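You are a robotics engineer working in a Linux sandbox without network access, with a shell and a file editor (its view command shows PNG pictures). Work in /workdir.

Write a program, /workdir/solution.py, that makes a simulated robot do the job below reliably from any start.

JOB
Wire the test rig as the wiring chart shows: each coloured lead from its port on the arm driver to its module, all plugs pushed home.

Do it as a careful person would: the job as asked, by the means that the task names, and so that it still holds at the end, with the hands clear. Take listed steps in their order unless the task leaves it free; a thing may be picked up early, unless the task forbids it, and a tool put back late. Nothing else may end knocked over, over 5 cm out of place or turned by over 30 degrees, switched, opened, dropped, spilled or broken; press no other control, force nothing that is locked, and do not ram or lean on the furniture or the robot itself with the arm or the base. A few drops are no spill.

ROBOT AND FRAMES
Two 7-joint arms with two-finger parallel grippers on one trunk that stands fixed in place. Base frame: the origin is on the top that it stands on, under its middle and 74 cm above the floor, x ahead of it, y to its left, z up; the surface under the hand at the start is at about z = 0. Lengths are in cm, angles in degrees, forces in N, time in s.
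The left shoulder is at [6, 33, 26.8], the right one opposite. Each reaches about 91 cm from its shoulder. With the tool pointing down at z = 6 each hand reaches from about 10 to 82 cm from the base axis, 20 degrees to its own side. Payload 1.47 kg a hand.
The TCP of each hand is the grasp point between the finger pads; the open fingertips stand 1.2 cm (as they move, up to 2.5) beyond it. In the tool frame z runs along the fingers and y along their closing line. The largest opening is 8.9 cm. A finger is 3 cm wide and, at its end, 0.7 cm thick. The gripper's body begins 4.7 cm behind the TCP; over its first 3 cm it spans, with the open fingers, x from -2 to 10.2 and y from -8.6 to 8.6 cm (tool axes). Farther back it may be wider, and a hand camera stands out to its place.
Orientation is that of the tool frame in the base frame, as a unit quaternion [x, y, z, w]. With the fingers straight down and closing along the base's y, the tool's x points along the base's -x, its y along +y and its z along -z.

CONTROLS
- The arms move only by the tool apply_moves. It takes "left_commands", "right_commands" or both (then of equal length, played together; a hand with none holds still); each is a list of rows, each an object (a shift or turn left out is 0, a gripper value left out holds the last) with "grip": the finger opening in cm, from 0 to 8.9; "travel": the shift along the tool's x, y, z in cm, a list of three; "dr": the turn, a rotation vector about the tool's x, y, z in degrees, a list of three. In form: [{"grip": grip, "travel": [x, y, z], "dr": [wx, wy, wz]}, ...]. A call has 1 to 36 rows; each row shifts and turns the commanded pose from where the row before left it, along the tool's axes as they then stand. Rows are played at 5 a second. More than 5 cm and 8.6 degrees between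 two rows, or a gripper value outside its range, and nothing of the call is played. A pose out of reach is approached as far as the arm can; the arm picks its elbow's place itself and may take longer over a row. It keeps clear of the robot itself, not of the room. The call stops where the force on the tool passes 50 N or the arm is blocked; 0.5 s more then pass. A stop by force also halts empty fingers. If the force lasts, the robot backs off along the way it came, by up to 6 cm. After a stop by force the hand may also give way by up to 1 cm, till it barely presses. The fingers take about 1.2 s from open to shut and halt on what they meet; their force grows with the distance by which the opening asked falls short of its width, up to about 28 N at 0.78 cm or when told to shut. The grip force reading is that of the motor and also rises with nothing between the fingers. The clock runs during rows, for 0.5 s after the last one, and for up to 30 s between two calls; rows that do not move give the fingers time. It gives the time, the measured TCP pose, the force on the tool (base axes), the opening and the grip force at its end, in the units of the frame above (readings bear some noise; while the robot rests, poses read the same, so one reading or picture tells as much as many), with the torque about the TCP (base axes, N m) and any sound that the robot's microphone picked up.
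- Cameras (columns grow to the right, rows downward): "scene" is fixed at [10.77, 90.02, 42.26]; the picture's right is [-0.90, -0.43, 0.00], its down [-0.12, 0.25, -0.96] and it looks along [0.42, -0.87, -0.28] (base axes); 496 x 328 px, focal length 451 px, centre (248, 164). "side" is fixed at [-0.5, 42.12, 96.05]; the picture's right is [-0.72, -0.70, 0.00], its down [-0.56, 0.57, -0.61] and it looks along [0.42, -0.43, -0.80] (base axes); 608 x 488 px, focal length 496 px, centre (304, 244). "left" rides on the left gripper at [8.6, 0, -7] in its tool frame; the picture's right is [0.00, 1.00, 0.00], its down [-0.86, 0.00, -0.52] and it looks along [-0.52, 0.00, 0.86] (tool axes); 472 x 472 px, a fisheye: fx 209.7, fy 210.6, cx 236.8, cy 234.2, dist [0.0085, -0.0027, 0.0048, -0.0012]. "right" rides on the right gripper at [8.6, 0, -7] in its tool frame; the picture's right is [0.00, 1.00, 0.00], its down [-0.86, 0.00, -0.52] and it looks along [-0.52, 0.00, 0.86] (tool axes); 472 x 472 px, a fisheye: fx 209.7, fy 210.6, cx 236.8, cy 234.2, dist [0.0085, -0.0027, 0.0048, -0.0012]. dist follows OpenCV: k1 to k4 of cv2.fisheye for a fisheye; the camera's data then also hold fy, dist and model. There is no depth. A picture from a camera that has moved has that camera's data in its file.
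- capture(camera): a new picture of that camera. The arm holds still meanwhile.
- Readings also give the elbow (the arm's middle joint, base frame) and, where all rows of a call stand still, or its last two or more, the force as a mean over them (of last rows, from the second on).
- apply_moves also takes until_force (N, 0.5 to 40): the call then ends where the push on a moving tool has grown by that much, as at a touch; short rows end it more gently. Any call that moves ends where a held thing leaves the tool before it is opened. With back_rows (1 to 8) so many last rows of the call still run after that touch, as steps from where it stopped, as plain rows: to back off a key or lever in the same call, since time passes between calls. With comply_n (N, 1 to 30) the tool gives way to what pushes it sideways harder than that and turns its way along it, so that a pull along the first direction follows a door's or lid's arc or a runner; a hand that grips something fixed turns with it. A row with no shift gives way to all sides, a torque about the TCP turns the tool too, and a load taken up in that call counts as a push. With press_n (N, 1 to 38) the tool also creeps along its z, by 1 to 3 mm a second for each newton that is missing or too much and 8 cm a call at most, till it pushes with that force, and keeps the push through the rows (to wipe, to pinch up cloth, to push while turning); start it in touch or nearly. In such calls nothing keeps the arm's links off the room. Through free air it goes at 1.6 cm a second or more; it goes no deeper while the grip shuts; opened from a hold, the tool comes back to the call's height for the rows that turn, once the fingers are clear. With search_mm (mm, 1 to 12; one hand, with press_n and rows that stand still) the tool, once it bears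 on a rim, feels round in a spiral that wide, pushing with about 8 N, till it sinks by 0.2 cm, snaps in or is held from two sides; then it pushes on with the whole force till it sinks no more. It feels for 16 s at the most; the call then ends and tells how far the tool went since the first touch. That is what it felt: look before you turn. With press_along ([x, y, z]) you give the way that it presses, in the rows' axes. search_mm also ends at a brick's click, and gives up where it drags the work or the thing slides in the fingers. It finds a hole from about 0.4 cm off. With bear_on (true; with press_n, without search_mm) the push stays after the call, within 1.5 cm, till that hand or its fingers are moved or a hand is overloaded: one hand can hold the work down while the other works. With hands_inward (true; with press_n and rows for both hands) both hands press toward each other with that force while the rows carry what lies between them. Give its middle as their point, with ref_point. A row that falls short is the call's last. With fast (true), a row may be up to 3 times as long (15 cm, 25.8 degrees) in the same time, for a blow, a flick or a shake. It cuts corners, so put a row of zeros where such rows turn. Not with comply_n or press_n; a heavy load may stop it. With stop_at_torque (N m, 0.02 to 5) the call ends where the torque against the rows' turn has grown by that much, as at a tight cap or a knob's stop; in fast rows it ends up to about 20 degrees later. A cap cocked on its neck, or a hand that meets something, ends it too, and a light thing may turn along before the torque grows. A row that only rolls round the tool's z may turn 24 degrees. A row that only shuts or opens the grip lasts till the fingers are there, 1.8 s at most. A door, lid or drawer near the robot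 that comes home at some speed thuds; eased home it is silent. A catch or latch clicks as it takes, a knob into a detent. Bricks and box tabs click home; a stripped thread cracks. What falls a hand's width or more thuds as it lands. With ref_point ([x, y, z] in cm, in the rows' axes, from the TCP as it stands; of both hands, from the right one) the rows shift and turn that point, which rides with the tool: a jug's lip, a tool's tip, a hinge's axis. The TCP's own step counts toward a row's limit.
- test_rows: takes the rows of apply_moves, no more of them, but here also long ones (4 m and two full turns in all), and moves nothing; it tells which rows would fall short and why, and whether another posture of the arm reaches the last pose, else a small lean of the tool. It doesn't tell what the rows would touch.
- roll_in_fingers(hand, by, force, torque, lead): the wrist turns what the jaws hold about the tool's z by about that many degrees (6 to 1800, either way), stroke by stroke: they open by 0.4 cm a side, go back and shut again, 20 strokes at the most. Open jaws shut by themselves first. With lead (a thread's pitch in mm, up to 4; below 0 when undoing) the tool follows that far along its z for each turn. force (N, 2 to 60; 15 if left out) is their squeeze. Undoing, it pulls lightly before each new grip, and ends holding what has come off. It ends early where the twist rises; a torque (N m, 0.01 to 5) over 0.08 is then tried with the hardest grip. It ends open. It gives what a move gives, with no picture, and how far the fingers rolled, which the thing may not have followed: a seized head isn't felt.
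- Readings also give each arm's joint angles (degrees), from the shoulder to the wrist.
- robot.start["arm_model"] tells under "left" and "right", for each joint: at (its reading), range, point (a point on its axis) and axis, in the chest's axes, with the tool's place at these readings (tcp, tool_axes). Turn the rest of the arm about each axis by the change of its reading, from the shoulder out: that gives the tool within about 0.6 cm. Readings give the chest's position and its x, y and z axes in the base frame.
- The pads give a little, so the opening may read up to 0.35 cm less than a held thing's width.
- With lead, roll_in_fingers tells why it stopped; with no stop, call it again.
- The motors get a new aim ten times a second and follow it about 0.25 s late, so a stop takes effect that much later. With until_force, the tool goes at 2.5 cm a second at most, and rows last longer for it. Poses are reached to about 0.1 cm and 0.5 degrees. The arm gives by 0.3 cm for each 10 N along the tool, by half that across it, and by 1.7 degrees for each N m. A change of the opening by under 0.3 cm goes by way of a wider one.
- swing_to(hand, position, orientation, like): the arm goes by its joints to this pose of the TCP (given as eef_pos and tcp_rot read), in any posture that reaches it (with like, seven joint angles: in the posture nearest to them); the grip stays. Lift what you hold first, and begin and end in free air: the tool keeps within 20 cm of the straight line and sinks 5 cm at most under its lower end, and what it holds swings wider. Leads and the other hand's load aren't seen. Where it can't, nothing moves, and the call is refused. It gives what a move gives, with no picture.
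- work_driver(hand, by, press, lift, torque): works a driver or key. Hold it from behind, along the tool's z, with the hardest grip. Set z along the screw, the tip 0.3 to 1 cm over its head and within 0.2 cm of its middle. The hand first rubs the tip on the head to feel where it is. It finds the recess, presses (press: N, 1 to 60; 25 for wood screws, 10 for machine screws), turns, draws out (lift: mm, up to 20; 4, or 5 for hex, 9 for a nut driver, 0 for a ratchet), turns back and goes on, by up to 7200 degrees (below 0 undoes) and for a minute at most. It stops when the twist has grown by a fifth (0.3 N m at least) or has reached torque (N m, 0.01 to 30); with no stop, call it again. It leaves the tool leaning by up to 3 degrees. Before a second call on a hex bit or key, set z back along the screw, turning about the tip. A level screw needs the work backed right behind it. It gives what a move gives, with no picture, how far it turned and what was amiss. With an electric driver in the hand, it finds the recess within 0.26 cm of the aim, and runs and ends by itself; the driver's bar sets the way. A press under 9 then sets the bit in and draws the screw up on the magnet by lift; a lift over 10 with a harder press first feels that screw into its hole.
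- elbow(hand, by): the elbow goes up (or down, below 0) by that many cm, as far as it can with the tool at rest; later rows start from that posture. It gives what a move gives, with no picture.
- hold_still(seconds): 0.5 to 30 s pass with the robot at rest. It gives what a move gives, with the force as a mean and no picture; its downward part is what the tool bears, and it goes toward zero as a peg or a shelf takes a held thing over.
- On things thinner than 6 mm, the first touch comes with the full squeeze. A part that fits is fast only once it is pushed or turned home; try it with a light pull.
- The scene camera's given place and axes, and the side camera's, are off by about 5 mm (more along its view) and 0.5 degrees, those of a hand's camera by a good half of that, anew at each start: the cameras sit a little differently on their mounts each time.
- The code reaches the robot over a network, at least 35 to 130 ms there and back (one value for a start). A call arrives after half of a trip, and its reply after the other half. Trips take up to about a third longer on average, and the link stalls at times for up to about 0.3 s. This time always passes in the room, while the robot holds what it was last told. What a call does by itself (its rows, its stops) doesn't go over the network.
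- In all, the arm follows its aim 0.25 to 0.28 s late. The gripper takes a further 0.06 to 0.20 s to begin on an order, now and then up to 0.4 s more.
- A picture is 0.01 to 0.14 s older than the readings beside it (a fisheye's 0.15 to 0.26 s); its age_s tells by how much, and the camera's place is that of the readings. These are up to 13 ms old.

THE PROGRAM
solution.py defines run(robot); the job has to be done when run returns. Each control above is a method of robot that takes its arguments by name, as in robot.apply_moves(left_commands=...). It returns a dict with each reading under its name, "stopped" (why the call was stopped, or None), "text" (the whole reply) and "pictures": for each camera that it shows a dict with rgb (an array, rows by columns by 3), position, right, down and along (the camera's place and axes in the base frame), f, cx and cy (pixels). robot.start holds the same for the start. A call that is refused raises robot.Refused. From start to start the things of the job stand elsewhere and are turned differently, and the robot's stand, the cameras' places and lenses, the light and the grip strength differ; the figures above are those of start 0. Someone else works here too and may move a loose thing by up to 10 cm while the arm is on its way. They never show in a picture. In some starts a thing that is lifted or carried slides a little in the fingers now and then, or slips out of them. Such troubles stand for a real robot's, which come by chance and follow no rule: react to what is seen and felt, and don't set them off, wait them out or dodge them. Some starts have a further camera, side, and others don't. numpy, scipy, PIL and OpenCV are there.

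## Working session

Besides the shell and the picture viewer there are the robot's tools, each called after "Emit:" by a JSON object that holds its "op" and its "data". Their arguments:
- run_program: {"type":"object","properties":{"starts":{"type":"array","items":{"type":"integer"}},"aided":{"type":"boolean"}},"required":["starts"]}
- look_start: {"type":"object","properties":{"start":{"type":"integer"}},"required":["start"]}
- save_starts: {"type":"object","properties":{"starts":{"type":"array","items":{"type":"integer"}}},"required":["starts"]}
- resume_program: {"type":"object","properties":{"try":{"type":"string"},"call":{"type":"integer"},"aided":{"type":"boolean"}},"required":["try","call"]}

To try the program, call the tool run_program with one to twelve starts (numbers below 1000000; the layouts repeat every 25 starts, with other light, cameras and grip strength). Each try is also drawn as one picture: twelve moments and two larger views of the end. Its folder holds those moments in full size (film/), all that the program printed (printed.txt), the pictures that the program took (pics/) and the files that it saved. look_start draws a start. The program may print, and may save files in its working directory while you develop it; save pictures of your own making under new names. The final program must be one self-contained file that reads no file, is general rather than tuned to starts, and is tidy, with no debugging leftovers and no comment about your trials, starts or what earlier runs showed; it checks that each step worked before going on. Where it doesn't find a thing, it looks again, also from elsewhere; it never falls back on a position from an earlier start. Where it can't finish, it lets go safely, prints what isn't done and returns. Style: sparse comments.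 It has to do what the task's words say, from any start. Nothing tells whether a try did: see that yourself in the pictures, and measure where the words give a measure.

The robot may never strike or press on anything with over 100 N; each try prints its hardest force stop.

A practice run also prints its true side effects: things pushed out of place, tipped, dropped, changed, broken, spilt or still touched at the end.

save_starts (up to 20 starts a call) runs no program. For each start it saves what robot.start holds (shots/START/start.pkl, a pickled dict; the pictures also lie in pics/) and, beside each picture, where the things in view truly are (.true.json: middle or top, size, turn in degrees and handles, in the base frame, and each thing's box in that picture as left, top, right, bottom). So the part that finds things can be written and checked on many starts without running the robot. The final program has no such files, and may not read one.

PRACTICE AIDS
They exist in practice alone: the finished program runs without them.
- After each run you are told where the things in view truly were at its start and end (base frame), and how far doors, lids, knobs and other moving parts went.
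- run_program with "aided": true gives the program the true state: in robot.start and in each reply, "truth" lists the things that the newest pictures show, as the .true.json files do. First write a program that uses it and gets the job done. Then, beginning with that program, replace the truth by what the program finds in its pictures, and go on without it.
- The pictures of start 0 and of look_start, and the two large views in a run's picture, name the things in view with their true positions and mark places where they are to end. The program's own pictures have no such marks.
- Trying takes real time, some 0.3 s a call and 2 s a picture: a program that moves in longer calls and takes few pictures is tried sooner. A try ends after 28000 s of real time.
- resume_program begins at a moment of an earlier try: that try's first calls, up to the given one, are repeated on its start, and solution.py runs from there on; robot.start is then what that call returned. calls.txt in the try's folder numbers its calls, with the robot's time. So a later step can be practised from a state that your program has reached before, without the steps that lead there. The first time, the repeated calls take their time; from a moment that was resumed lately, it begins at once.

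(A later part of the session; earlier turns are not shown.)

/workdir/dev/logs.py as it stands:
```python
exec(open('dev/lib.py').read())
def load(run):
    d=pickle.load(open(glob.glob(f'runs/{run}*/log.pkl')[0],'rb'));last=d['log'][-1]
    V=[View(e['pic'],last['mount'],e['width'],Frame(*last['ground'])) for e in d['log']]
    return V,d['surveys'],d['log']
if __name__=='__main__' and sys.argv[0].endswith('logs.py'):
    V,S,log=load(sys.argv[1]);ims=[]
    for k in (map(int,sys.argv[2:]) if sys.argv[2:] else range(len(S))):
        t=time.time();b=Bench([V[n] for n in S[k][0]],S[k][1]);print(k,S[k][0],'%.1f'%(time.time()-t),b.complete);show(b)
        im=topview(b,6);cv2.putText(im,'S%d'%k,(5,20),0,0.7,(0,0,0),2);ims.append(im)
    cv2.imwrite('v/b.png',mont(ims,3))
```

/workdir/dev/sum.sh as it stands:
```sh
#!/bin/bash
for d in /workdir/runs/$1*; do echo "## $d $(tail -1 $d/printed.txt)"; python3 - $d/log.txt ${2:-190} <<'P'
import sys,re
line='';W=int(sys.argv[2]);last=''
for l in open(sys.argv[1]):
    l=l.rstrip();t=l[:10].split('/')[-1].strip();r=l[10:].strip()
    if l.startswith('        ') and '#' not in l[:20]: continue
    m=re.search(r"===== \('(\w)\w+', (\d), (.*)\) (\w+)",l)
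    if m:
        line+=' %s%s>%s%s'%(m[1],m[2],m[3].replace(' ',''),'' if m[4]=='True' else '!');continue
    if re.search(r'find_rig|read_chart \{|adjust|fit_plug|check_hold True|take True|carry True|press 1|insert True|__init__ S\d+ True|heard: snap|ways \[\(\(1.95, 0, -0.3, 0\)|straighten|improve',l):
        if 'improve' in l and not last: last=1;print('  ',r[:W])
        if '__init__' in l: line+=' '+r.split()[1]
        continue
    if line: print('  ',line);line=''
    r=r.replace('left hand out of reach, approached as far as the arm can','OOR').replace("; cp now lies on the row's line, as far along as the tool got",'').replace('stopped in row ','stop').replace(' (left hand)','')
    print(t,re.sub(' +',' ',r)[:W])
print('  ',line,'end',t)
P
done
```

Emit:
{"op": "run_program", "data": {"starts": [314,316,317,319,321,322,324,325,328,334,340,337]}}

```text
start 314: the program ran to its end; ended at 859 s after 484 calls; force stops 0; side effects: none; picture: runs/024_start314/film.png
truly, at the start (base frame, cm): yellow lead middle [23.5, 8.4, 0.3]; yellow plug middle [35.7, 9.3, 0.8], turned -103.0 degrees; yellow plug middle [34.1, 2.3, 0.8], turned -103.0 degrees; red lead middle [20.3, -7.3, 0.3]; red plug middle [32.5, -5.8, 0.8], turned -100.0 degrees; red plug middle [31.2, -12.9, 0.8], turned -100.0 degrees; green lead middle [23.8, 29.3, 0.3]; green plug middle [32.9, 37.5, 0.8], turned -65.0 degrees; green plug middle [35.9, 31.0, 0.8], turned -65.0 degrees; blue lead middle [19.5, 19.7, 0.3]; blue plug middle [31.6, 21.0, 0.8], turned -101.0 degrees; blue plug middle [30.3, 13.9, 0.8], turned -101.0 degrees; rubber pad middle [30.0, -25.8, 1.4], turned -90.0 degrees; clamp plate middle [38.0, -32.0, 2.3], turned -90.0 degrees; thumb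 nut middle [21.7, -25.8, 1.5], turned -90.0 degrees; vacuum pump middle [30.0, -32.8, 3.8], turned -90.0 degrees
truly, at the end (base frame, cm): yellow lead middle [31.6, 10.5, 2.4]; yellow plug middle [40.9, 18.9, 4.0], turned -90.0 degrees; yellow plug middle [40.9, -3.4, 4.0], turned -91.0 degrees; red lead middle [30.8, 24.5, 2.1]; red plug middle [40.9, 36.5, 4.0], turned -90.0 degrees; red plug middle [40.9, 14.3, 4.1], turned -90.0 degrees; green lead middle [32.1, -1.5, 3.1]; green plug middle [41.0, -12.5, 4.1], turned -90.0 degrees; green plug middle [40.9, 9.7, 4.1], turned -90.0 degrees; blue lead middle [30.9, 15.3, 2.2]; blue plug middle [40.9, 27.5, 4.0], turned -89.0 degrees; blue plug middle [40.9, 5.1, 4.0], turned -91.0 degrees; relay middle [30.0, -39.0, 2.4], turned -90.0 degrees; leaflet middle [55.9, -57.0, 15.4], turned -90.0 degrees; vacuum pump middle [30.0, -32.8, 3.8], turned -90.0 degrees; clamp plate middle [38.0, -32.0, 2.3], turned -90.0 degrees
All leads are plugged in as the chart shows.

start 316: the program ran to its end; ended at 494 s after 298 calls; force stops 0; side effects: none; picture: runs/024_start316/film.png
truly, at the start (base frame, cm): yellow lead middle [29.2, -3.9, 0.3]; yellow plug middle [40.3, 1.4, 0.8], turned -78.0 degrees; yellow plug middle [41.1, -5.5, 0.8], turned -85.0 degrees; red lead middle [28.2, -14.3, 0.3]; red plug middle [40.3, -14.6, 0.8], turned -108.0 degrees; red plug middle [38.2, -21.5, 0.8], turned -111.0 degrees; green lead middle [31.1, 33.1, 0.3]; green plug middle [43.0, 35.7, 0.8], turned -95.0 degrees; green plug middle [42.5, 28.6, 0.8], turned -95.0 degrees; blue lead middle [23.5, 8.0, 0.3]; blue plug middle [34.6, 13.1, 0.8], turned -82.0 degrees; blue plug middle [35.6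, 6.0, 0.8], turned -82.0 degrees; rubber pad middle [35.0, -30.8, 1.4], turned -90.0 degrees; thumb nut middle [26.7, -30.8, 1.5], turned -90.0 degrees; clamp plate middle [43.0, -37.0, 2.3], turned -90.0 degrees; vacuum pump middle [35.0, -37.8, 3.8], turned -90.0 degrees
truly, at the end (base frame, cm): yellow lead middle [35.8, 2.7, 2.0]; yellow plug middle [45.9, 13.9, 4.0], turned -90.0 degrees; yellow plug middle [46.0, -8.5, 4.0], turned -90.0 degrees; red lead middle [35.7, 20.3, 2.2]; red plug middle [46.0, 31.5, 4.1], turned -90.0 degrees; red plug middle [45.9, 9.3, 4.1], turned -90.0 degrees; green lead middle [36.6, -6.2, 3.5]; green plug middle [46.0, -17.5, 4.0], turned -90.0 degrees; green plug middle [45.9, 4.7, 4.1], turned -90.0 degrees; blue lead middle [35.7, 11.4, 2.0]; blue plug middle [46.0, 22.5, 4.0], turned -90.0 degrees; blue plug middle [45.9, 0.1, 4.1], turned -90.0 degrees; relay middle [35.0, -44.0, 2.4], turned -90.0 degrees; vacuum pump middle [35.0, -37.8, 3.8], turned -90.0 degrees; clamp plate middle [43.0, -37.0, 2.3], turned -90.0 degrees; thumb nut middle [26.7, -43.2, 1.5], turned -90.0 degrees
All leads are plugged in as the chart shows.

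start 317: the program ran to its end; ended at 507 s after 291 calls; force stops 0; side effects: none; picture: runs/024_start317/film.png
truly, at the start (base frame, cm): yellow lead middle [25.6, -7.5, 0.3]; yellow plug middle [34.5, 0.9, 0.8], turned -64.0 degrees; yellow plug middle [37.7, -5.6, 0.8], turned -64.0 degrees; red lead middle [20.9, -20.1, 0.3]; red plug middle [31.4, -13.8, 0.8], turned -77.0 degrees; red plug middle [33.1, -20.9, 0.8], turned -77.0 degrees; green lead middle [25.4, 31.3, 0.3]; green plug middle [37.4, 33.9, 0.8], turned -95.0 degrees; green plug middle [36.8, 26.7, 0.8], turned -95.0 degrees; blue lead middle [25.1, 11.4, 0.3]; blue plug middle [34.0, 19.8, 0.8], turned -64.0 degrees; blue plug middle [37.2, 13.4, 0.8], turned -64.0 degrees; rubber pad middle [30.0, -30.8, 1.4], turned -90.0 degrees; thumb nut middle [21.7, -30.8, 1.5], turned -90.0 degrees; clamp plate middle [38.0, -37.0, 2.3], turned -90.0 degrees; vacuum pump middle [30.0, -37.8, 3.8], turned -90.0 degrees
truly, at the end (base frame, cm): yellow lead middle [30.8, 2.7, 1.9]; yellow plug middle [40.9, 13.9, 4.1], turned -90.0 degrees; yellow plug middle [40.9, -8.5, 4.1], turned -90.0 degrees; red lead middle [30.7, 20.3, 2.2]; red plug middle [40.9, 31.5, 4.1], turned -90.0 degrees; red plug middle [40.9, 9.3, 4.1], turned -90.0 degrees; green lead middle [31.6, -6.2, 3.6]; green plug middle [40.9, -17.5, 4.1], turned -90.0 degrees; green plug middle [40.9, 4.7, 4.1], turned -90.0 degrees; blue lead middle [30.7, 11.4, 2.0]; blue plug middle [41.0, 22.5, 4.0], turned -90.0 degrees; blue plug middle [40.9, 0.1, 4.0], turned -90.0 degrees; relay middle [30.0, -44.0, 2.4], turned -90.0 degrees; vacuum pump middle [30.0, -37.8, 3.8], turned -90.0 degrees; clamp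 plate middle [38.0, -37.0, 2.3], turned -90.0 degrees; large parts board middle [29.5, -37.0, 1.0], turned -90.0 degrees
All leads are plugged in as the chart shows.

start 319: the program ran to its end; ended at 740 s after 424 calls; force stops 0; side effects: none; picture: runs/024_start319/film.png
truly, at the start (base frame, cm): yellow lead middle [27.6, -3.3, 0.7]; yellow plug middle [37.1, 3.9, 0.8], turned -69.0 degrees; yellow plug middle [39.7, -2.8, 0.8], turned -69.0 degrees; red lead middle [25.0, -4.2, 0.3]; red plug middle [36.5, -8.2, 0.8], turned -126.0 degrees; red plug middle [32.2, -14.1, 0.8], turned -127.0 degrees; green lead middle [26.4, 24.0, 0.3]; green plug middle [37.1, 29.8, 0.8], turned -79.0 degrees; green plug middle [38.6, 22.7, 0.8], turned -79.0 degrees; blue lead middle [17.8, 2.9, 0.4]; blue plug middle [29.1, 7.8, 0.8], turned -83.0 degrees; blue plug middle [29.7, 0.6, 0.8], turned -84.0 degrees; folded red t-shirt middle [24.0, 53.8, 3.1], turned -89.0 degrees; folded red t-shirt middle [24.3, 54.2, 1.0], turned -91.0 degrees; rubber pad middle [30.0, -30.8, 1.4], turned -90.0 degrees
truly, at the end (base frame, cm): yellow lead middle [30.9, 1.4, 2.0]; yellow plug middle [40.9, 13.8, 4.0], turned -87.0 degrees; yellow plug middle [40.9, -8.5, 4.0], turned -89.0 degrees; red lead middle [31.5, 19.0, 2.9]; red plug middle [41.0, 9.3, 4.0], turned -90.0 degrees; red plug middle [41.0, 31.5, 4.0], turned -89.0 degrees; green lead middle [31.6, -6.1, 3.4]; green plug middle [41.0, -17.5, 4.0], turned -90.0 degrees; green plug middle [40.9, 4.7, 4.1], turned -90.0 degrees; blue lead middle [31.1, 13.0, 2.3]; blue plug middle [40.9, 22.5, 4.0], turned -90.0 degrees; blue plug middle [41.0, 0.1, 4.0], turned -90.0 degrees;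 relay middle [30.0, -44.0, 2.4], turned -90.0 degrees; vacuum pump middle [30.0, -37.8, 3.8], turned -90.0 degrees; clamp plate middle [38.0, -37.0, 2.3], turned -90.0 degrees; large parts board middle [29.5, -37.0, 1.0], turned -90.0 degrees
All leads are plugged in as the chart shows.

start 321: the program ran to its end; ended at 463 s after 270 calls; force stops 0; side effects: none; picture: runs/024_start321/film.png
truly, at the start (base frame, cm): yellow lead middle [26.5, 1.9, 0.5]; yellow plug middle [38.6, 5.7, 0.8], turned -85.0 degrees; yellow plug middle [37.7, -0.8, 0.8], turned -85.0 degrees; red lead middle [25.4, -4.7, 0.4]; red plug middle [37.1, -8.1, 0.8], turned -121.0 degrees; red plug middle [33.2, -14.0, 0.8], turned -124.0 degrees; green lead middle [26.8, 28.5, 0.3]; green plug middle [35.1, 37.5, 0.8], turned -60.0 degrees; green plug middle [38.7, 31.2, 0.8], turned -60.0 degrees; blue lead middle [31.0, 8.2, 0.3]; blue plug middle [38.8, 17.6, 0.8], turned -57.0 degrees; blue plug middle [42.7, 11.5, 0.8], turned -57.0 degrees; rubber pad middle [35.0, -25.8, 1.4], turned -90.0 degrees; thumb nut middle [26.7, -25.8, 1.5], turned -90.0 degrees; clamp plate middle [43.0, -32.0, 2.3], turned -90.0 degrees; vacuum pump middle [35.0, -32.8, 3.8], turned -90.0 degrees
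truly, at the end (base frame, cm): yellow lead middle [37.7, 10.5, 2.9]; yellow plug middle [45.9, 18.9, 4.0], turned -90.0 degrees; yellow plug middle [45.9, -3.4, 4.0], turned -93.0 degrees; red lead middle [39.2, 20.7, 3.4]; red plug middle [45.9, 14.3, 4.0], turned -89.0 degrees; red plug middle [45.9, 36.4, 4.0], turned -87.0 degrees; green lead middle [36.8, -1.3, 3.0]; green plug middle [45.9, -12.5, 4.1], turned -90.0 degrees; green plug middle [46.0, 9.7, 4.0], turned -90.0 degrees; blue lead middle [35.8, 16.3, 1.8]; blue plug middle [45.9, 27.5, 4.1], turned -90.0 degrees; blue plug middle [46.0, 5.1, 4.0], turned -90.0 degrees; relay middle [35.0, -39.0, 2.4], turned -90.0 degrees; vacuum pump middle [35.0, -32.8, 3.8], turned -90.0 degrees; thumb nut middle [26.7, -38.2, 1.5], turned -90.0 degrees; pump chassis middle [31.0, -57.0, 4.1], turned -90.0 degrees
All leads are plugged in as the chart shows.

start 322: the program ran to its end; ended at 920 s after 501 calls; force stops 1, the hardest at 50 N; side effects: none; picture: runs/024_start322/film.png
truly, at the start (base frame, cm): yellow lead middle [32.2, 10.7, 0.4]; yellow plug middle [43.3, 16.2, 0.8], turned -86.0 degrees; yellow plug middle [43.8, 9.0, 0.8], turned -86.0 degrees; red lead middle [23.5, -2.1, 0.3]; red plug middle [34.1, 4.0, 0.8], turned -77.0 degrees; red plug middle [35.7, -3.0, 0.8], turned -77.0 degrees; green lead middle [23.0, 40.6, 0.3]; green plug middle [35.2, 41.3, 0.8], turned -104.0 degrees; green plug middle [33.5, 34.3, 0.8], turned -104.0 degrees; blue lead middle [24.3, 9.8, 0.3]; blue plug middle [34.4, 16.8, 0.8], turned -72.0 degrees; blue plug middle [36.5, 9.9, 0.8], turned -72.0 degrees; folded red t-shirt middle [29.0, 63.8, 3.1], turned -89.0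 degrees; folded red t-shirt middle [29.3, 64.2, 1.0], turned -91.0 degrees; rubber pad middle [35.0, -20.8, 1.4], turned -90.0 degrees; thumb nut middle [26.7, -20.8, 1.5], turned -90.0 degrees
truly, at the end (base frame, cm): yellow lead middle [36.5, 15.2, 2.4]; yellow plug middle [46.0, 23.9, 4.0], turned -91.0 degrees; yellow plug middle [46.0, 1.5, 4.0], turned -91.0 degrees; red lead middle [35.9, 31.3, 2.2]; red plug middle [46.0, 41.5, 4.0], turned -90.0 degrees; red plug middle [46.0, 19.4, 4.0], turned -92.0 degrees; green lead middle [37.8, 3.7, 3.0]; green plug middle [46.0, -7.5, 4.0], turned -90.0 degrees; green plug middle [46.0, 14.7, 4.0], turned -90.0 degrees; blue lead middle [36.0, 20.3, 2.4]; blue plug middle [46.0, 32.5, 4.0], turned -90.0 degrees; blue plug middle [46.0, 10.1, 4.0], turned -90.0 degrees; relay middle [35.0, -34.0, 2.4], turned -90.0 degrees; pump chassis middle [31.0, -52.0, 4.1], turned -90.0 degrees; leaflet middle [60.9, -52.0, 15.4], turned -90.0 degrees; vacuum pump middle [35.0, -27.8, 3.8], turned -90.0 degrees
All leads are plugged in as the chart shows.

start 324: the program ran to its end; ended at 482 s after 290 calls; force stops 0; side effects: none; picture: runs/024_start324/film.png
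truly, at the start (base frame, cm): yellow lead middle [20.4, -4.9, 0.3]; yellow plug middle [29.5, 3.3, 0.8], turned -65.0 degrees; yellow plug middle [32.5, -3.3, 0.8], turned -65.0 degrees; red lead middle [23.9, -20.6, 0.3]; red plug middle [32.2, -11.7, 0.8], turned -60.0 degrees; red plug middle [35.8, -17.9, 0.8], turned -60.0 degrees; green lead middle [25.2, 32.1, 0.3]; green plug middle [37.0, 35.2, 0.8], turned -93.0 degrees; green plug middle [36.7, 28.0, 0.8], turned -93.0 degrees; blue lead middle [21.7, 10.7, 0.3]; blue plug middle [32.9, 15.5, 0.8], turned -84.0 degrees; blue plug middle [33.7, 8.4, 0.8], turned -84.0 degrees; rubber pad middle [30.0, -30.8, 1.4], turned -90.0 degrees; folded red t-shirt middle [24.0, 53.8, 3.1], turned -89.0 degrees; thumb nut middle [21.7, -30.8, 1.5], turned -90.0 degrees; clamp plate middle [38.0, -37.0, 2.3], turned -90.0 degrees
truly, at the end (base frame, cm): yellow lead middle [30.8, 2.7, 2.0]; yellow plug middle [40.9, 13.9, 4.0], turned -90.0 degrees; yellow plug middle [40.9, -8.5, 4.1], turned -90.0 degrees; red lead middle [30.7, 20.3, 2.2]; red plug middle [40.9, 31.5, 4.1], turned -90.0 degrees; red plug middle [40.9, 9.3, 4.1], turned -90.0 degrees; green lead middle [31.6, -6.2, 3.5]; green plug middle [41.0, -17.5, 4.1], turned -90.0 degrees; green plug middle [41.0, 4.7, 4.0], turned -90.0 degrees; blue lead middle [30.7, 11.4, 2.0]; blue plug middle [40.9, 22.5, 4.1], turned -90.0 degrees; blue plug middle [40.9, 0.1, 4.1], turned -90.0 degrees; relay middle [30.0, -44.0, 2.4], turned -90.0 degrees; vacuum pump middle [30.0, -37.8, 3.8], turned -90.0 degrees; clamp plate middle [38.0, -37.0, 2.3], turned -90.0 degrees; large parts board middle [29.5, -37.0, 1.0], turned -90.0 degrees
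All leads are plugged in as the chart shows.

start 325: the program ran to its end; ended at 602 s after 354 calls; force stops 0; side effects: none; picture: runs/024_start325/film.png
truly, at the start (base frame, cm): yellow lead middle [27.9, 1.3, 0.3]; yellow plug middle [39.4, 6.4, 0.8], turned -91.0 degrees; yellow plug middle [39.3, -0.8, 0.8], turned -91.0 degrees; red lead middle [24.7, -13.3, 0.3]; red plug middle [36.8, -14.1, 0.8], turned -111.0 degrees; red plug middle [34.3, -20.8, 0.8], turned -111.0 degrees; green lead middle [26.2, 21.9, 0.3]; green plug middle [36.6, 28.3, 0.8], turned -76.0 degrees; green plug middle [38.4, 21.3, 0.8], turned -76.0 degrees; blue lead middle [20.3, 9.7, 0.3]; blue plug middle [31.9, 13.6, 0.8], turned -88.0 degrees; blue plug middle [32.1, 6.4, 0.8], turned -88.0 degrees
truly, at the end (base frame, cm): yellow lead middle [30.9, 2.0, 1.9]; yellow plug middle [41.0, 13.9, 4.0], turned -90.0 degrees; yellow plug middle [41.0, -8.5, 4.0], turned -90.0 degrees; red lead middle [30.7, 20.4, 2.1]; red plug middle [41.0, 31.5, 4.1], turned -90.0 degrees; red plug middle [40.9, 9.3, 4.1], turned -90.0 degrees; green lead middle [31.5, -6.2, 3.7]; green plug middle [40.9, -17.5, 4.1], turned -90.0 degrees; green plug middle [40.9, 4.7, 4.1], turned -90.0 degrees; blue lead middle [30.7, 11.3, 2.0]; blue plug middle [40.9, 22.5, 4.0], turned -89.0 degrees; blue plug middle [40.9, 0.1, 4.0], turned -91.0 degrees; relay middle [30.0, -44.0, 2.4], turned -90.0 degrees; vacuum pump middle [30.0, -37.8, 3.8], turned -90.0 degrees; clamp plate middle [38.0, -37.0, 2.3], turned -90.0 degrees; leaflet middle [55.9, -62.0, 15.4], turned -90.0 degrees
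All leads are plugged in as the chart shows.

start 328: the program ran to its end; ended at 540 s after 325 calls; force stops 0; side effects: none; picture: runs/024_start328/film.png
truly, at the start (base frame, cm): yellow lead middle [30.2, 8.1, 0.3]; yellow plug middle [42.4, 8.9, 0.8], turned -103.0 degrees; yellow plug middle [40.7, 1.9, 0.8], turned -103.0 degrees; red lead middle [29.3, -5.5, 0.3]; red plug middle [41.2, -2.9, 0.8], turned -95.0 degrees; red plug middle [40.6, -10.1, 0.8], turned -95.0 degrees; green lead middle [23.3, 30.1, 0.3]; green plug middle [34.3, 35.5, 0.8], turned -81.0 degrees; green plug middle [35.4, 28.4, 0.8], turned -81.0 degrees; blue lead middle [33.0, 25.5, 0.3]; blue plug middle [45.2, 29.6, 0.8], turned -116.0 degrees; blue plug middle [42.0, 23.1, 0.8], turned -116.0 degrees; rubber pad middle [35.0, -25.8, 1.4], turned -90.0 degrees; thumb nut middle [26.7, -25.8, 1.5], turned -90.0 degrees; vacuum pump middle [35.0, -32.8, 3.8], turned -90.0 degrees; clamp plate middle [43.0, -32.0, 2.3], turned -90.0 degrees
truly, at the end (base frame, cm): yellow lead middle [35.8, 7.8, 1.8]; yellow plug middle [45.9, 18.9, 4.1], turned -90.0 degrees; yellow plug middle [46.0, -3.5, 4.0], turned -90.0 degrees; red lead middle [36.7, 25.3, 3.1]; red plug middle [46.0, 14.3, 4.1], turned -90.0 degrees; red plug middle [46.0, 36.5, 4.0], turned -90.0 degrees; green lead middle [36.5, -1.2, 3.5]; green plug middle [45.9, -12.5, 4.1], turned -90.0 degrees; green plug middle [45.9, 9.7, 4.1], turned -90.0 degrees; blue lead middle [36.6, 14.5, 2.3]; blue plug middle [45.9, 27.5, 4.1], turned -90.0 degrees; blue plug middle [46.0, 5.1, 4.0], turned -91.0 degrees; relay middle [35.0, -39.0, 2.4], turned -90.0 degrees; vacuum pump middle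 [35.0, -32.8, 3.8], turned -90.0 degrees; thumb nut middle [26.7, -38.2, 1.5], turned -90.0 degrees; clamp plate middle [43.0, -32.0, 2.3], turned -90.0 degrees
All leads are plugged in as the chart shows.

start 334: the program ran to its end; ended at 617 s after 375 calls; force stops 0; side effects: none; picture: runs/024_start334/film.png
truly, at the start (base frame, cm): yellow lead middle [29.1, -1.5, 0.3]; yellow plug middle [37.3, 6.2, 0.8], turned -72.0 degrees; yellow plug middle [39.6, -0.6, 0.8], turned -72.0 degrees; red lead middle [11.6, -6.0, 0.3]; red plug middle [21.7, 0.8, 0.8], turned -73.0 degrees; red plug middle [23.8, -6.1, 0.8], turned -73.0 degrees; green lead middle [26.6, 28.3, 0.3]; green plug middle [38.4, 31.5, 0.8], turned -92.0 degrees; green plug middle [38.1, 24.3, 0.8], turned -92.0 degrees; blue lead middle [18.3, 6.8, 0.3]; blue plug middle [28.8, 13.2, 0.8], turned -76.0 degrees; blue plug middle [30.5, 6.2, 0.8], turned -76.0 degrees; folded red t-shirt middle [24.0, 53.8, 3.1], turned -89.0 degrees; folded red t-shirt middle [24.3, 54.2, 1.0], turned -91.0 degrees
truly, at the end (base frame, cm): yellow lead middle [31.4, 2.1, 2.0]; yellow plug middle [40.9, 13.9, 4.0], turned -89.0 degrees; yellow plug middle [41.0, -8.5, 4.0], turned -91.0 degrees; red lead middle [30.7, 20.3, 2.2]; red plug middle [40.9, 31.5, 4.1], turned -90.0 degrees; red plug middle [40.9, 9.3, 4.1], turned -90.0 degrees; green lead middle [31.7, -6.3, 3.3]; green plug middle [40.9, -17.5, 4.1], turned -90.0 degrees; green plug middle [41.0, 4.7, 4.0], turned -90.0 degrees; blue lead middle [30.8, 11.0, 1.8]; blue plug middle [41.0, 22.5, 4.0], turned -90.0 degrees; blue plug middle [40.9, 0.1, 4.1], turned -90.0 degrees; relay middle [30.0, -44.0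, 2.4], turned -90.0 degrees; vacuum pump middle [30.0, -37.8, 3.8], turned -90.0 degrees; clamp plate middle [38.0, -37.0, 2.3], turned -90.0 degrees; large parts board middle [29.5, -37.0, 1.0], turned -90.0 degrees
All leads are plugged in as the chart shows.

start 340: the program ran to its end; ended at 485 s after 275 calls; force stops 0; side effects: none; picture: runs/024_start340/film.png
truly, at the start (base frame, cm): yellow lead middle [26.9, 3.4, 0.4]; yellow plug middle [37.0, 10.3, 0.8], turned -71.0 degrees; yellow plug middle [39.2, 3.1, 0.8], turned -75.0 degrees; red lead middle [28.4, -16.7, 0.3]; red plug middle [37.6, -9.0, 0.8], turned -64.0 degrees; red plug middle [40.7, -15.5, 0.8], turned -64.0 degrees; green lead middle [26.6, 31.0, 0.3]; green plug middle [36.3, 38.5, 0.8], turned -70.0 degrees; green plug middle [38.8, 31.7, 0.8], turned -70.0 degrees; blue lead middle [33.5, 14.1, 0.3]; blue plug middle [41.6, 23.4, 0.8], turned -57.0 degrees; blue plug middle [45.2, 17.2, 0.8], turned -57.0 degrees; rubber pad middle [35.0, -25.8, 1.4], turned -90.0 degrees; folded red t-shirt middle [29.0, 58.8, 3.1], turned -89.0 degrees; thumb nut middle [26.7, -25.8, 1.5], turned -90.0 degrees; folded red t-shirt middle [29.3, 59.2, 1.0], turned -91.0 degrees
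truly, at the end (base frame, cm): yellow lead middle [35.8, 7.7, 1.9]; yellow plug middle [45.9, 18.9, 4.1], turned -90.0 degrees; yellow plug middle [45.9, -3.5, 4.1], turned -90.0 degrees; red lead middle [36.5, 25.1, 3.8]; red plug middle [45.9, 14.3, 4.1], turned -90.0 degrees; red plug middle [45.9, 36.5, 4.1], turned -90.0 degrees; green lead middle [37.1, -0.9, 3.7]; green plug middle [45.9, -12.4, 4.0], turned -93.0 degrees; green plug middle [46.0, 9.7, 4.0], turned -90.0 degrees; blue lead middle [35.7, 16.2, 2.0]; blue plug middle [45.9, 27.5, 4.0], turned -89.0 degrees; blue plug middle [45.9, 5.1, 4.1], turned -90.0 degrees; relay middle [35.0, -39.0, 2.4], turned -90.0 degrees; vacuum pump middle [35.0, -32.8, 3.8], turned -90.0 degrees; thumb nut middle [26.7, -38.2, 1.5], turned -90.0 degrees; pump chassis middle [31.0, -57.0, 4.1], turned -90.0 degrees
All leads are plugged in as the chart shows.

start 337: the program ran to its end; ended at 603 s after 341 calls; force stops 0; side effects: none; picture: runs/024_start337/film.png
truly, at the start (base frame, cm): yellow lead middle [26.7, -9.0, 0.4]; yellow plug middle [34.5, 0.4, 0.8], turned -61.0 degrees; yellow plug middle [38.5, -5.7, 0.8], turned -57.0 degrees; red lead middle [26.5, -12.6, 0.5]; red plug middle [38.9, -14.2, 0.8], turned -112.0 degrees; red plug middle [35.4, -20.5, 0.8], turned -111.0 degrees; green lead middle [23.5, 28.2, 0.4]; green plug middle [34.2, 34.1, 0.8], turned -78.0 degrees; green plug middle [35.5, 27.2, 0.8], turned -82.0 degrees; blue lead middle [27.7, 24.6, 0.3]; blue plug middle [39.6, 21.5, 0.8], turned -122.0 degrees; blue plug middle [35.6, 15.5, 0.8], turned -117.0 degrees; folded red t-shirt middle [24.0, 53.8, 3.1], turned -89.0 degrees; rubber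 pad middle [30.0, -30.8, 1.4], turned -90.0 degrees; folded red t-shirt middle [24.3, 54.2, 1.0], turned -91.0 degrees; thumb nut middle [21.7, -30.8, 1.5], turned -90.0 degrees
truly, at the end (base frame, cm): yellow lead middle [30.7, 2.7, 2.1]; yellow plug middle [40.9, 13.9, 4.0], turned -89.0 degrees; yellow plug middle [40.9, -8.5, 4.0], turned -90.0 degrees; red lead middle [31.4, 19.9, 3.6]; red plug middle [40.9, 9.3, 4.1], turned -90.0 degrees; red plug middle [40.9, 31.5, 4.1], turned -90.0 degrees; green lead middle [31.6, -6.3, 3.5]; green plug middle [40.9, -17.5, 4.1], turned -90.0 degrees; green plug middle [40.9, 4.7, 4.1], turned -90.0 degrees; blue lead middle [30.8, 11.7, 1.8]; blue plug middle [40.9, 22.5, 4.0], turned -90.0 degrees; blue plug middle [41.0, 0.2, 4.0], turned -91.0 degrees; relay middle [30.0, -44.0, 2.4], turned -90.0 degrees; vacuum pump middle [30.0, -37.8, 3.8], turned -90.0 degrees; clamp plate middle [38.0, -37.0, 2.3], turned -90.0 degrees; large parts board middle [29.5, -37.0, 1.0], turned -90.0 degrees
All leads are plugged in as the chart shows.
```

```bash
cd /workdir; dev/sum.sh 024 150 | grep -v -E "stop2: FORCE|^[0-9.]+ ways \[\(\((2|1.95, 0)|improve" | cut -c1-210
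```

```text
## /workdir/runs/024_start314 All leads are plugged in as the chart shows.
    S0 b0>5 S1 r0>(-19.5,11) S2 b1>1 S3
234.1 take False hand (-20.95 -38.68 9.37 y81 p0.2) [ 69 37 9 88 -6 56 -20] w=3.17
    y1>6! S4
265.8 take False hand (-20.89 -39.05 9.41 y78 p0.2) [ 62 38 18 87 -14 57 -18] w=3.23
    y1>6! S5
282.2 ways [((0.5, 0, -0.3, 0), (-5, -20)), ((-0.6, 0, -0.3, 0), (-5, -20))]
299.3 take False hand (-21.02 -39.20 9.27 y-100 p-0.0) [ 28 78 88 82 -78 89 -170] w=3.26
    y1>6! S6 r1>(-19.5,2.5) S7
362.2 ways [((0.5, 0, -0.3, 0), (-5, -15.5)), ((-0.6, 0, -0.3, 0), (-5, -15.5))]
375.2 take False hand (-20.86 -37.67 9.50 y80 p0.2) [ 60 36 19 91 -13 55 -17] w=3.21
    y1>6! S8
390.7 ways [((0.5, 0, -0.3, 0), (-5, -15.5)), ((-0.6, 0, -0.3, 0), (-5, -15.5))]
412.6 tug None hand (-19.18 -32.83 10.31 y70 p0.1) [ 46 30 30 103 -18 53 -26] w=1.49
    y1>6! S9
444.5 take False hand (-20.76 -37.26 9.68 y-103 p-0.2) [ 24 79 91 87 -79 91 -171] w=3.20
    y1>6! S10 y0>2 S11 g0>4 S12 g1>7 S13
    r0>0 S14
661.2 take False hand (-20.39 -38.58 9.20 y104 p0.1) [70 37 6 89 -4 55 1] w=3.25
    y1>6! S15
    r1>3 S16
724.5 ways [((-0.6, 0, -0.3, 0), (-5, -15.5)), ((0.5, 0, -0.3, 0), (-5, -15.5))]
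737.3 take False hand (-21.33 -40.44 8.70 y-101 p0.1) [ 32 92 102 79 -95 102 -171] w=3.22
    y1>6! S17
757.3 ways [((-0.6, 0, -0.3, 0), (-5, -15.5)), ((0.5, 0, -0.3, 0), (-5, -15.5))]
    y1>6! S18 y1>6 S19 end bl
## /workdir/runs/024_start316 All leads are plugged in as the chart shows.
    S0 b1>1 S1 y0>2 S2 y1>6 S3 b0>5 S4
    r0>(-19.5,11) S5 r1>3 S6 g0>4 S7
    g1>7 S8 r0>0 S9 end bl
## /workdir/runs/024_start317 All leads are plugged in as the chart shows.
    S0 y1>6 S1 b0>5 S2
    r0>(-19.5,11) S3 b1>1 S4 y0>2 S5 r1>3 S6 g0>4 S7 g1>7 S8 r0>0 S9 end bl
## /workdir/runs/024_start319 All leads are plugged in as the chart shows.
    S0 g0>(-19.5,2.5) S1 g1>(-19.5,11) S2 b0>1 S3 y0>2 S4 y1>6 S5 b1>5 S6
    r1>3
429.9 __init__ S7 False
    S8 r0>0 S9
505.2 ways [((-2.3, 0, -0.5, 0), (-19.5, 15.5)), ((-2.3, 0, -0.5, 1), (-19.5, 15.5))]
529.7 grip -> 0.55 at (-14.41 5.38 2.75 y-13 p0.3)
531.9 # left ['heard: pop'] (-17.72 15.50 10.50 y-0 p0.2) [ 40. -47. -13. 175. -12. 52. -142.] [-0.4, -0.1, -0.2] 0.55
    g1>(-19.5,15.5) S10
    b1>5 S11 g0>4
660.9 __init__ S12 False
    S13 g1>7 S14 end bl
## /workdir/runs/024_start321 All leads are plugged in as the chart shows.
    S0 y1>6 S1 b1>1 S2 y0>2 S3 b0>5 S4 r1>3 S5 r0>0 S6
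    g0>4 S7 g1>7 S8 end bl
## /workdir/runs/024_start322 All leads are plugged in as the chart shows.
    S0
    r1>(-9,11) S1 y0>6 S2 y1>2 S3 r0>3
286.9 __init__ S4 False
    S5 g1>4
367.1 __init__ S6 False
388.5 __init__ S7 False
    g0>7
437.9 __init__ S8 False
459.3 __init__ S9 False
    r1>0 S10
529.8 press 0 hand (-2.19 -24.51 6.13 y-0 p-0.7) [ 37 31 10 104 -7 47 -130] w=1.59 plug (0.18 -24.49 3.89 y-0 p-1.0)
533.1 push_home True hand (-2.18 -24.49 12.25 y-0 p-0.9) [ 35 25 12 102 -6 54 -131] w=2.38
    b0>5 S11
608.7 # left ['stop9: the force on the tool passed its limit at 50 N (the readings are from after the stop); cp is now the'] (-6.05 14.98 10.47 y0 p-0.5) [ 
608.7 carry False hand (-6.05 14.98 10.47 y0 p-0.5) [ 17 -10 -15 150 -4 40 -176] w=1.57 plug (-4.14 14.97 8.17 y0 p-0.5)
    b1>1! S12 b1>1 S13
703.7 press 0 hand (-2.24 6.96 6.20 y-1 p-1.6) [ 26 6 -13 141 2 35 -170] w=1.60 plug (0.02 6.92 4.02 y-1 p-1.3)
707.0 push_home True hand (-2.24 6.85 12.18 y-1 p-1.7) [ 26 -3 -13 138 -1 46 -168] w=2.37
716.4 # left ['heard: pop'] (-5.81 -15.55 10.77 y0 p-1.5) [ 41. 11. 0. 124. 1. 46. -140.] [-0.1, 0.0, -0.3] 1.56
    y0>6 S14
779.2 press 0 hand (-2.21 -6.87 6.03 y-1 p-1.2) [ 26 14 4 130 -2 37 -149] w=1.59 plug (0.15 -6.88 3.87 y-1 p-1.2)
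782.5 push_home True hand (-2.27 -6.92 11.95 y-1 p-0.7) [ 25 6 5 129 0 45 -151] w=2.41
798.0 press 0 hand (-2.23 15.48 6.10 y0 p-0.8) [ -84 76 93 137 -78 83 -128] w=1.60 plug (0.09 15.51 3.92 y0 p-1.0)
803.3 push_home True hand (-2.28 15.50 12.17 y0 p-0.5) [-105 18 106 141 -24 47 -161] w=2.41
812.5 press 0 hand (-2.34 2.43 6.23 y-2 p-1.3) [-109 -12 129 139 16 36 -175] w=1.62 plug (0.09 2.33 3.90 y-2 p-1.4)
816.1 # left ['OOR: row 1'] (-1.61 2.41 12.27 y-2 p0.1) [-106. 1. 124. 136. -1. 44. -163.] [0.3, 0.2, 0.2] 2.41
817.0 push_home True hand (-2.39 2.45 12.26 y-2 p-1.4) [-105 2 124 137 -1 46 -163] w=2.41
826.0 press 0 hand (-2.26 -2.31 6.09 y-0 p-1.3) [-105 -16 130 134 20 38 -170] w=1.60 plug (0.13 -2.30 3.94 y-0 p-0.9)
829.5 # left ['OOR: row 1'] (-1.53 -2.22 12.08 y-0 p-0.1) [ -98. -6. 122. 132. 7. 45. -161.] [0.2, 0.3, 0.4] 2.42
830.3 push_home True hand (-2.26 -2.30 12.13 y-0 p-1.1) [ -97 -5 122 133 6 46 -160] w=2.42
840.6 press 0 hand (-2.33 -24.50 6.15 y-0 p-0.7) [-100 -37 141 103 29 51 -154] w=1.59 plug (0.14 -24.50 3.97 y-0 p-1.0)
845.1 # left ['OOR: row 1'] (-1.36 -24.35 12.11 y-0 p0.3) [-131. -25. 175. 102. 2. 52. -137.] [0.7, 0.8, -0.2] 2.4
845.9 push_home True hand (-2.32 -24.59 12.19 y-0 p-0.8) [-130 -24 175 103 3 54 -137] w=2.40
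859.5 press 0 hand (-2.27 24.53 6.14 y0 p-1.1) [ -96 72 92 135 -75 79 -142] w=1.60 plug (0.07 24.54 3.91 y0 p-1.1)
862.2 push_home True hand (-1.79 24.48 12.20 y0 p0.1) [ -98 69 100 133 -68 82 -144] w=2.41
872.5 press 0 hand (-2.25 6.97 6.18 y-1 p-1.0) [ -71 65 90 136 -71 72 -120] w=1.60 plug (0.04 6.92 3.95 y-1 p-1.0)
877.9 # left ['OOR: row 1'] (-1.56 7.06 11.99 y-1 p-0.1) [ -85. 14. 98. 138. -20. 46. -153.] [0.3, 0.4, 0.0] 2.4
878.8 push_home True hand (-2.17 7.00 12.24 y-1 p-0.8) [ -88 16 101 139 -21 47 -152] w=2.40
888.2 press 0 hand (-2.25 -15.46 6.15 y-1 p-1.0) [ -12 34 54 118 -36 48 -118] w=1.67 plug (0.13 -15.50 3.90 y-1 p-1.3)
892.3 # left ['OOR: row 1'] (-1.22 -15.45 12.24 y-1 p-0.3) [ -2. 20. 42. 116. -16. 50. -132.] [-0.5, -0.2, -1.0] 2.39
893.2 push_home True hand (-2.32 -15.40 12.17 y-1 p-0.8) [ -2 19 43 118 -16 50 -131] w=2.39
    S15 end bl
## /workdir/runs/024_start324 All leads are plugged in as the chart shows.
    S0 b1>1 S1 y0>6 S2 y1>2 S3 b0>5 S4 r0>(-19.5,11) S5 r1>3 S6 g0>4 S7 g1>7 S8 r0>0 S9 end bl
## /workdir/runs/024_start325 All leads are plugged in as the chart shows.
    S0 g0>(-19.5,11) S1 b0>1 S2
    r0>(-19.5,7) S3 y1>6 S4 b1>5 S5 y0>2 S6 r1>3 S7
425.1 # left ["OOR: row 2 (row 2: the arm would meet the robot's body; short by 0.3 cm and 0"] (-20.21 13.61 3.50 y70 p0.3) [ 24. -30. 24. 181. 24. 30. -87.
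    r0>(-19.5,15.5) S8
    g0>4 S9 g1>7 S10 r0>0 S11 end bl
## /workdir/runs/024_start328 All leads are plugged in as the chart shows.
    S0
96.8 # left ["stop3: FORCE"] (-16.11 -17.04 3.14 y50 p-0.1) [ 48. 18. 8. 132. -4. 31. -70.] [0.1, 0.1, -1.0] 1.59
    r1>(-15,-15.5) S1 y1>6 S2 y0>2 S3 b1>5 S4 b0>1 S5 g0>4 S6 g1>(-19.5,11) S7 r1>3 S8 r0>0 S9 g1>7 S10 end bl
## /workdir/runs/024_start334 All leads are plugged in as the chart shows.
    S0 b0>1 S1 y0>2 S2 y1>6 S3
232.0 move SHORT want (-11.19 0.03 5.17 y-42 p0.0) got (-11.38 0.04 4.91 y-42 p-0.7) [ -44. 28. 85. 147. -46. 41. -142.]
    b1>5 S4 r1>(-19.5,15.5) S5 r0>3 S6
371.4 # left ["stop5: FORCE"] (-6.77 17.31 4.15 y-2 p15.1) [ 36. -10. -30. 169. -53. 8. -124.] [-3.1, -0.3, 1.1] 2.38
373.3 take False hand (-6.62 17.22 10.17 y-2 p15.0) [ 42 -30 -32 169 -40 27 -136] w=2.38
    g0>4! S7
391.2 ways []
405.6 # left ["stop6: FORCE"] (-9.31 17.37 2.53 y-3 p-0.0) [ 48. -8. -34. 166. -13. 21. -156.] [0.0, 0.4, 0.4] 1.46
407.5 grip -> 0.31 at (-9.33 17.38 2.52 y-3 p-0.1)
413.7 tug None hand (-13.41 19.39 8.82 y0 p-0.1) [ 37 -36 -26 172 -22 44 -148] w=1.49
    g0>4! S8 g0>4 S9
491.8 # left ["stop6: FORCE"] (-5.25 22.98 2.82 y38 p14.7) [ 8. -4. -5. 165. -51. 13. -90.] [-1.2, -0.6, 0.4] 2.37
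    g1>7 S10 r1>0 S11
588.2 press 0 hand (-2.08 15.52 6.08 y1 p-1.0) [ 45 -2 -29 150 -1 32 -162] w=1.61 plug (0.15 15.54 3.92 y1 p-0.9)
591.4 push_home True hand (-2.06 15.55 12.13 y1 p-1.0) [ 44 -12 -27 147 -7 44 -156] w=2.43
    S12 end bl
## /workdir/runs/024_start337 All leads are plugged in as the chart shows.
    S0 g0>(-19.5,-11) S1
    g1>(-19.5,11) S2
    y1>6 S3
    b1>1 S4 b0>5 S5 y0>2 S6 r1>3 S7 r0>(-5,11) S8 g0>4 S9 g1>7 S10 r0>0 S11 end bl
## /workdir/runs/024_start340 All leads are plugged in as the chart shows.
    S0 y1>6 S1 b0>1 S2 b1>5 S3 y0>2 S4 g0>4 S5 g1>7 S6
    r0>3 S7 r1>0 S8 end bl
```

```bash
cd /workdir && grep -E "fit_plug" runs/024_start314/log.txt | grep -B0 -E "\(-(19|2[0-2])\.[0-9]+ -3" | cut -c1-150; grep -A4 -E "S(3|4) (True|False)" runs/024_start314/log.txt | grep yellow; grep -B7 -A3 "passed its limit" runs/024_start322/log.txt | cut -c1-260; python3 dev/logs.py 024_start314 0 2 3 9 18 >/dev/null; cp v/b.png v/b1.png; python3 dev/logs.py 024_start322 4 9 11 12 13 14 > /dev/null; python3 -c "
import cv2,numpy as np
cv2.imwrite('v/b.png',np.vstack([cv2.imread('v/b1.png'),cv2.imread('v/b.png')]))"
```

```text
 548/234.1 fit_plug   #28 (-20.58 -36.97 2.14 y80 p13.7) d=(-0.18 -0.08 -0.00 y-1 p-0.0)[0.65]
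 582/265.8 fit_plug   #33 (-20.54 -36.81 2.04 y78 p9.2) d=(0.05 -0.04 0.00 y-1 p0.0)[0.63]
 641/299.3 fit_plug   #38 (-21.05 -39.59 1.60 y-100 p-14.1) d=(-0.02 0.00 0.00 y0 p0.0)[0.58]
--
 729/375.2 fit_plug   #48 (-20.49 -36.65 2.13 y80 p8.3) d=(0.36 -0.05 -0.00 y-0 p0.0)[0.52]
 819/444.5 fit_plug   #57 (-21.06 -39.67 1.24 y-101 p-18.8) d=(0.12 0.14 0.00 y2 p-0.0)[0.61]
--
1034/661.2 fit_plug   #86 (-20.90 -36.79 2.36 y104 p23.9) d=(0.03 0.02 -0.00 y-0 p-0.0)[0.49]
--
1110/737.3 fit_plug   #97 (-21.07 -39.66 1.22 y-101 p-18.5) d=(-0.04 0.03 -0.00 y1 p0.0)[0.6]
        yellowNone (-5.32 -3.07 0.83 y-13 p0.5) q0.87 | None (-20.63 -36.79 2.18 y82 p13.7) q0.76 L=40.7
        yellowNone (-5.32 -3.09 0.81 y-13 p0.7) q0.88 | None (-20.59 -36.85 2.03 y78 p9.2) q0.82 L=41.0
        yellow2 (0.05 6.90 4.00 y0 p0.0) q0.93 | 6 (0.01 -15.50 4.00 y0 p0.0) q0.92 L=38.5
        green 7 (0.03 -24.50 4.00 y0 p0.0) q0.93 | 4 (0.05 -2.30 4.00 y0 p0.0) q0.90 L=35.7
        blue  5 (0.06 -6.90 4.00 y0 p0.0) q0.89 | None (-11.65 0.19 0.94 y17 p3.0) q0.79 L=38.7
 993/577.6 improve 4.7 (4.7) b1>1
 993/577.6 ways [((1.95, 0, -0.3, 0), 1), ((2.4, 0, -0.3, 0), 1)]
 999/593.9 fit_plug   #68 (-11.60 0.22 0.80 y17 p0.0) d=(0.05 0.01 0.00 y-0 p0.0)[0.88]
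1008/604.3 take True hand (-13.44 -0.34 3.08 y17 p0.0) [  16   -2   15  159    1   23 -133] w=1.61 plug (-11.61 0.23 0.80 y17 p0.0)
1016/608.7       # left ['stopped in row 9 (left hand): the force on the tool passed its limit at 50 N (the readings are from after the stop); cp is now the'] (-6.05 14.98 10.47 y0 p-0.5) [  17.  -10.  -15.  150.   -4.   40. -176.] [-0.3, 0.1, -0.9] 1.57
1016/608.7 carry False hand (-6.05 14.98 10.47 y0 p-0.5) [  17  -10  -15  150   -4   40 -176] w=1.57 plug (-4.14 14.97 8.17 y0 p-0.5)
1028/617.4 carry_out ===== ('blue', 1, 1) False
1030/621.5 straighten [  75.  -34.  -75.  150.  -45.   49. -145.] [  32.  -17.    1.  131.    0.   66. -147.]
```

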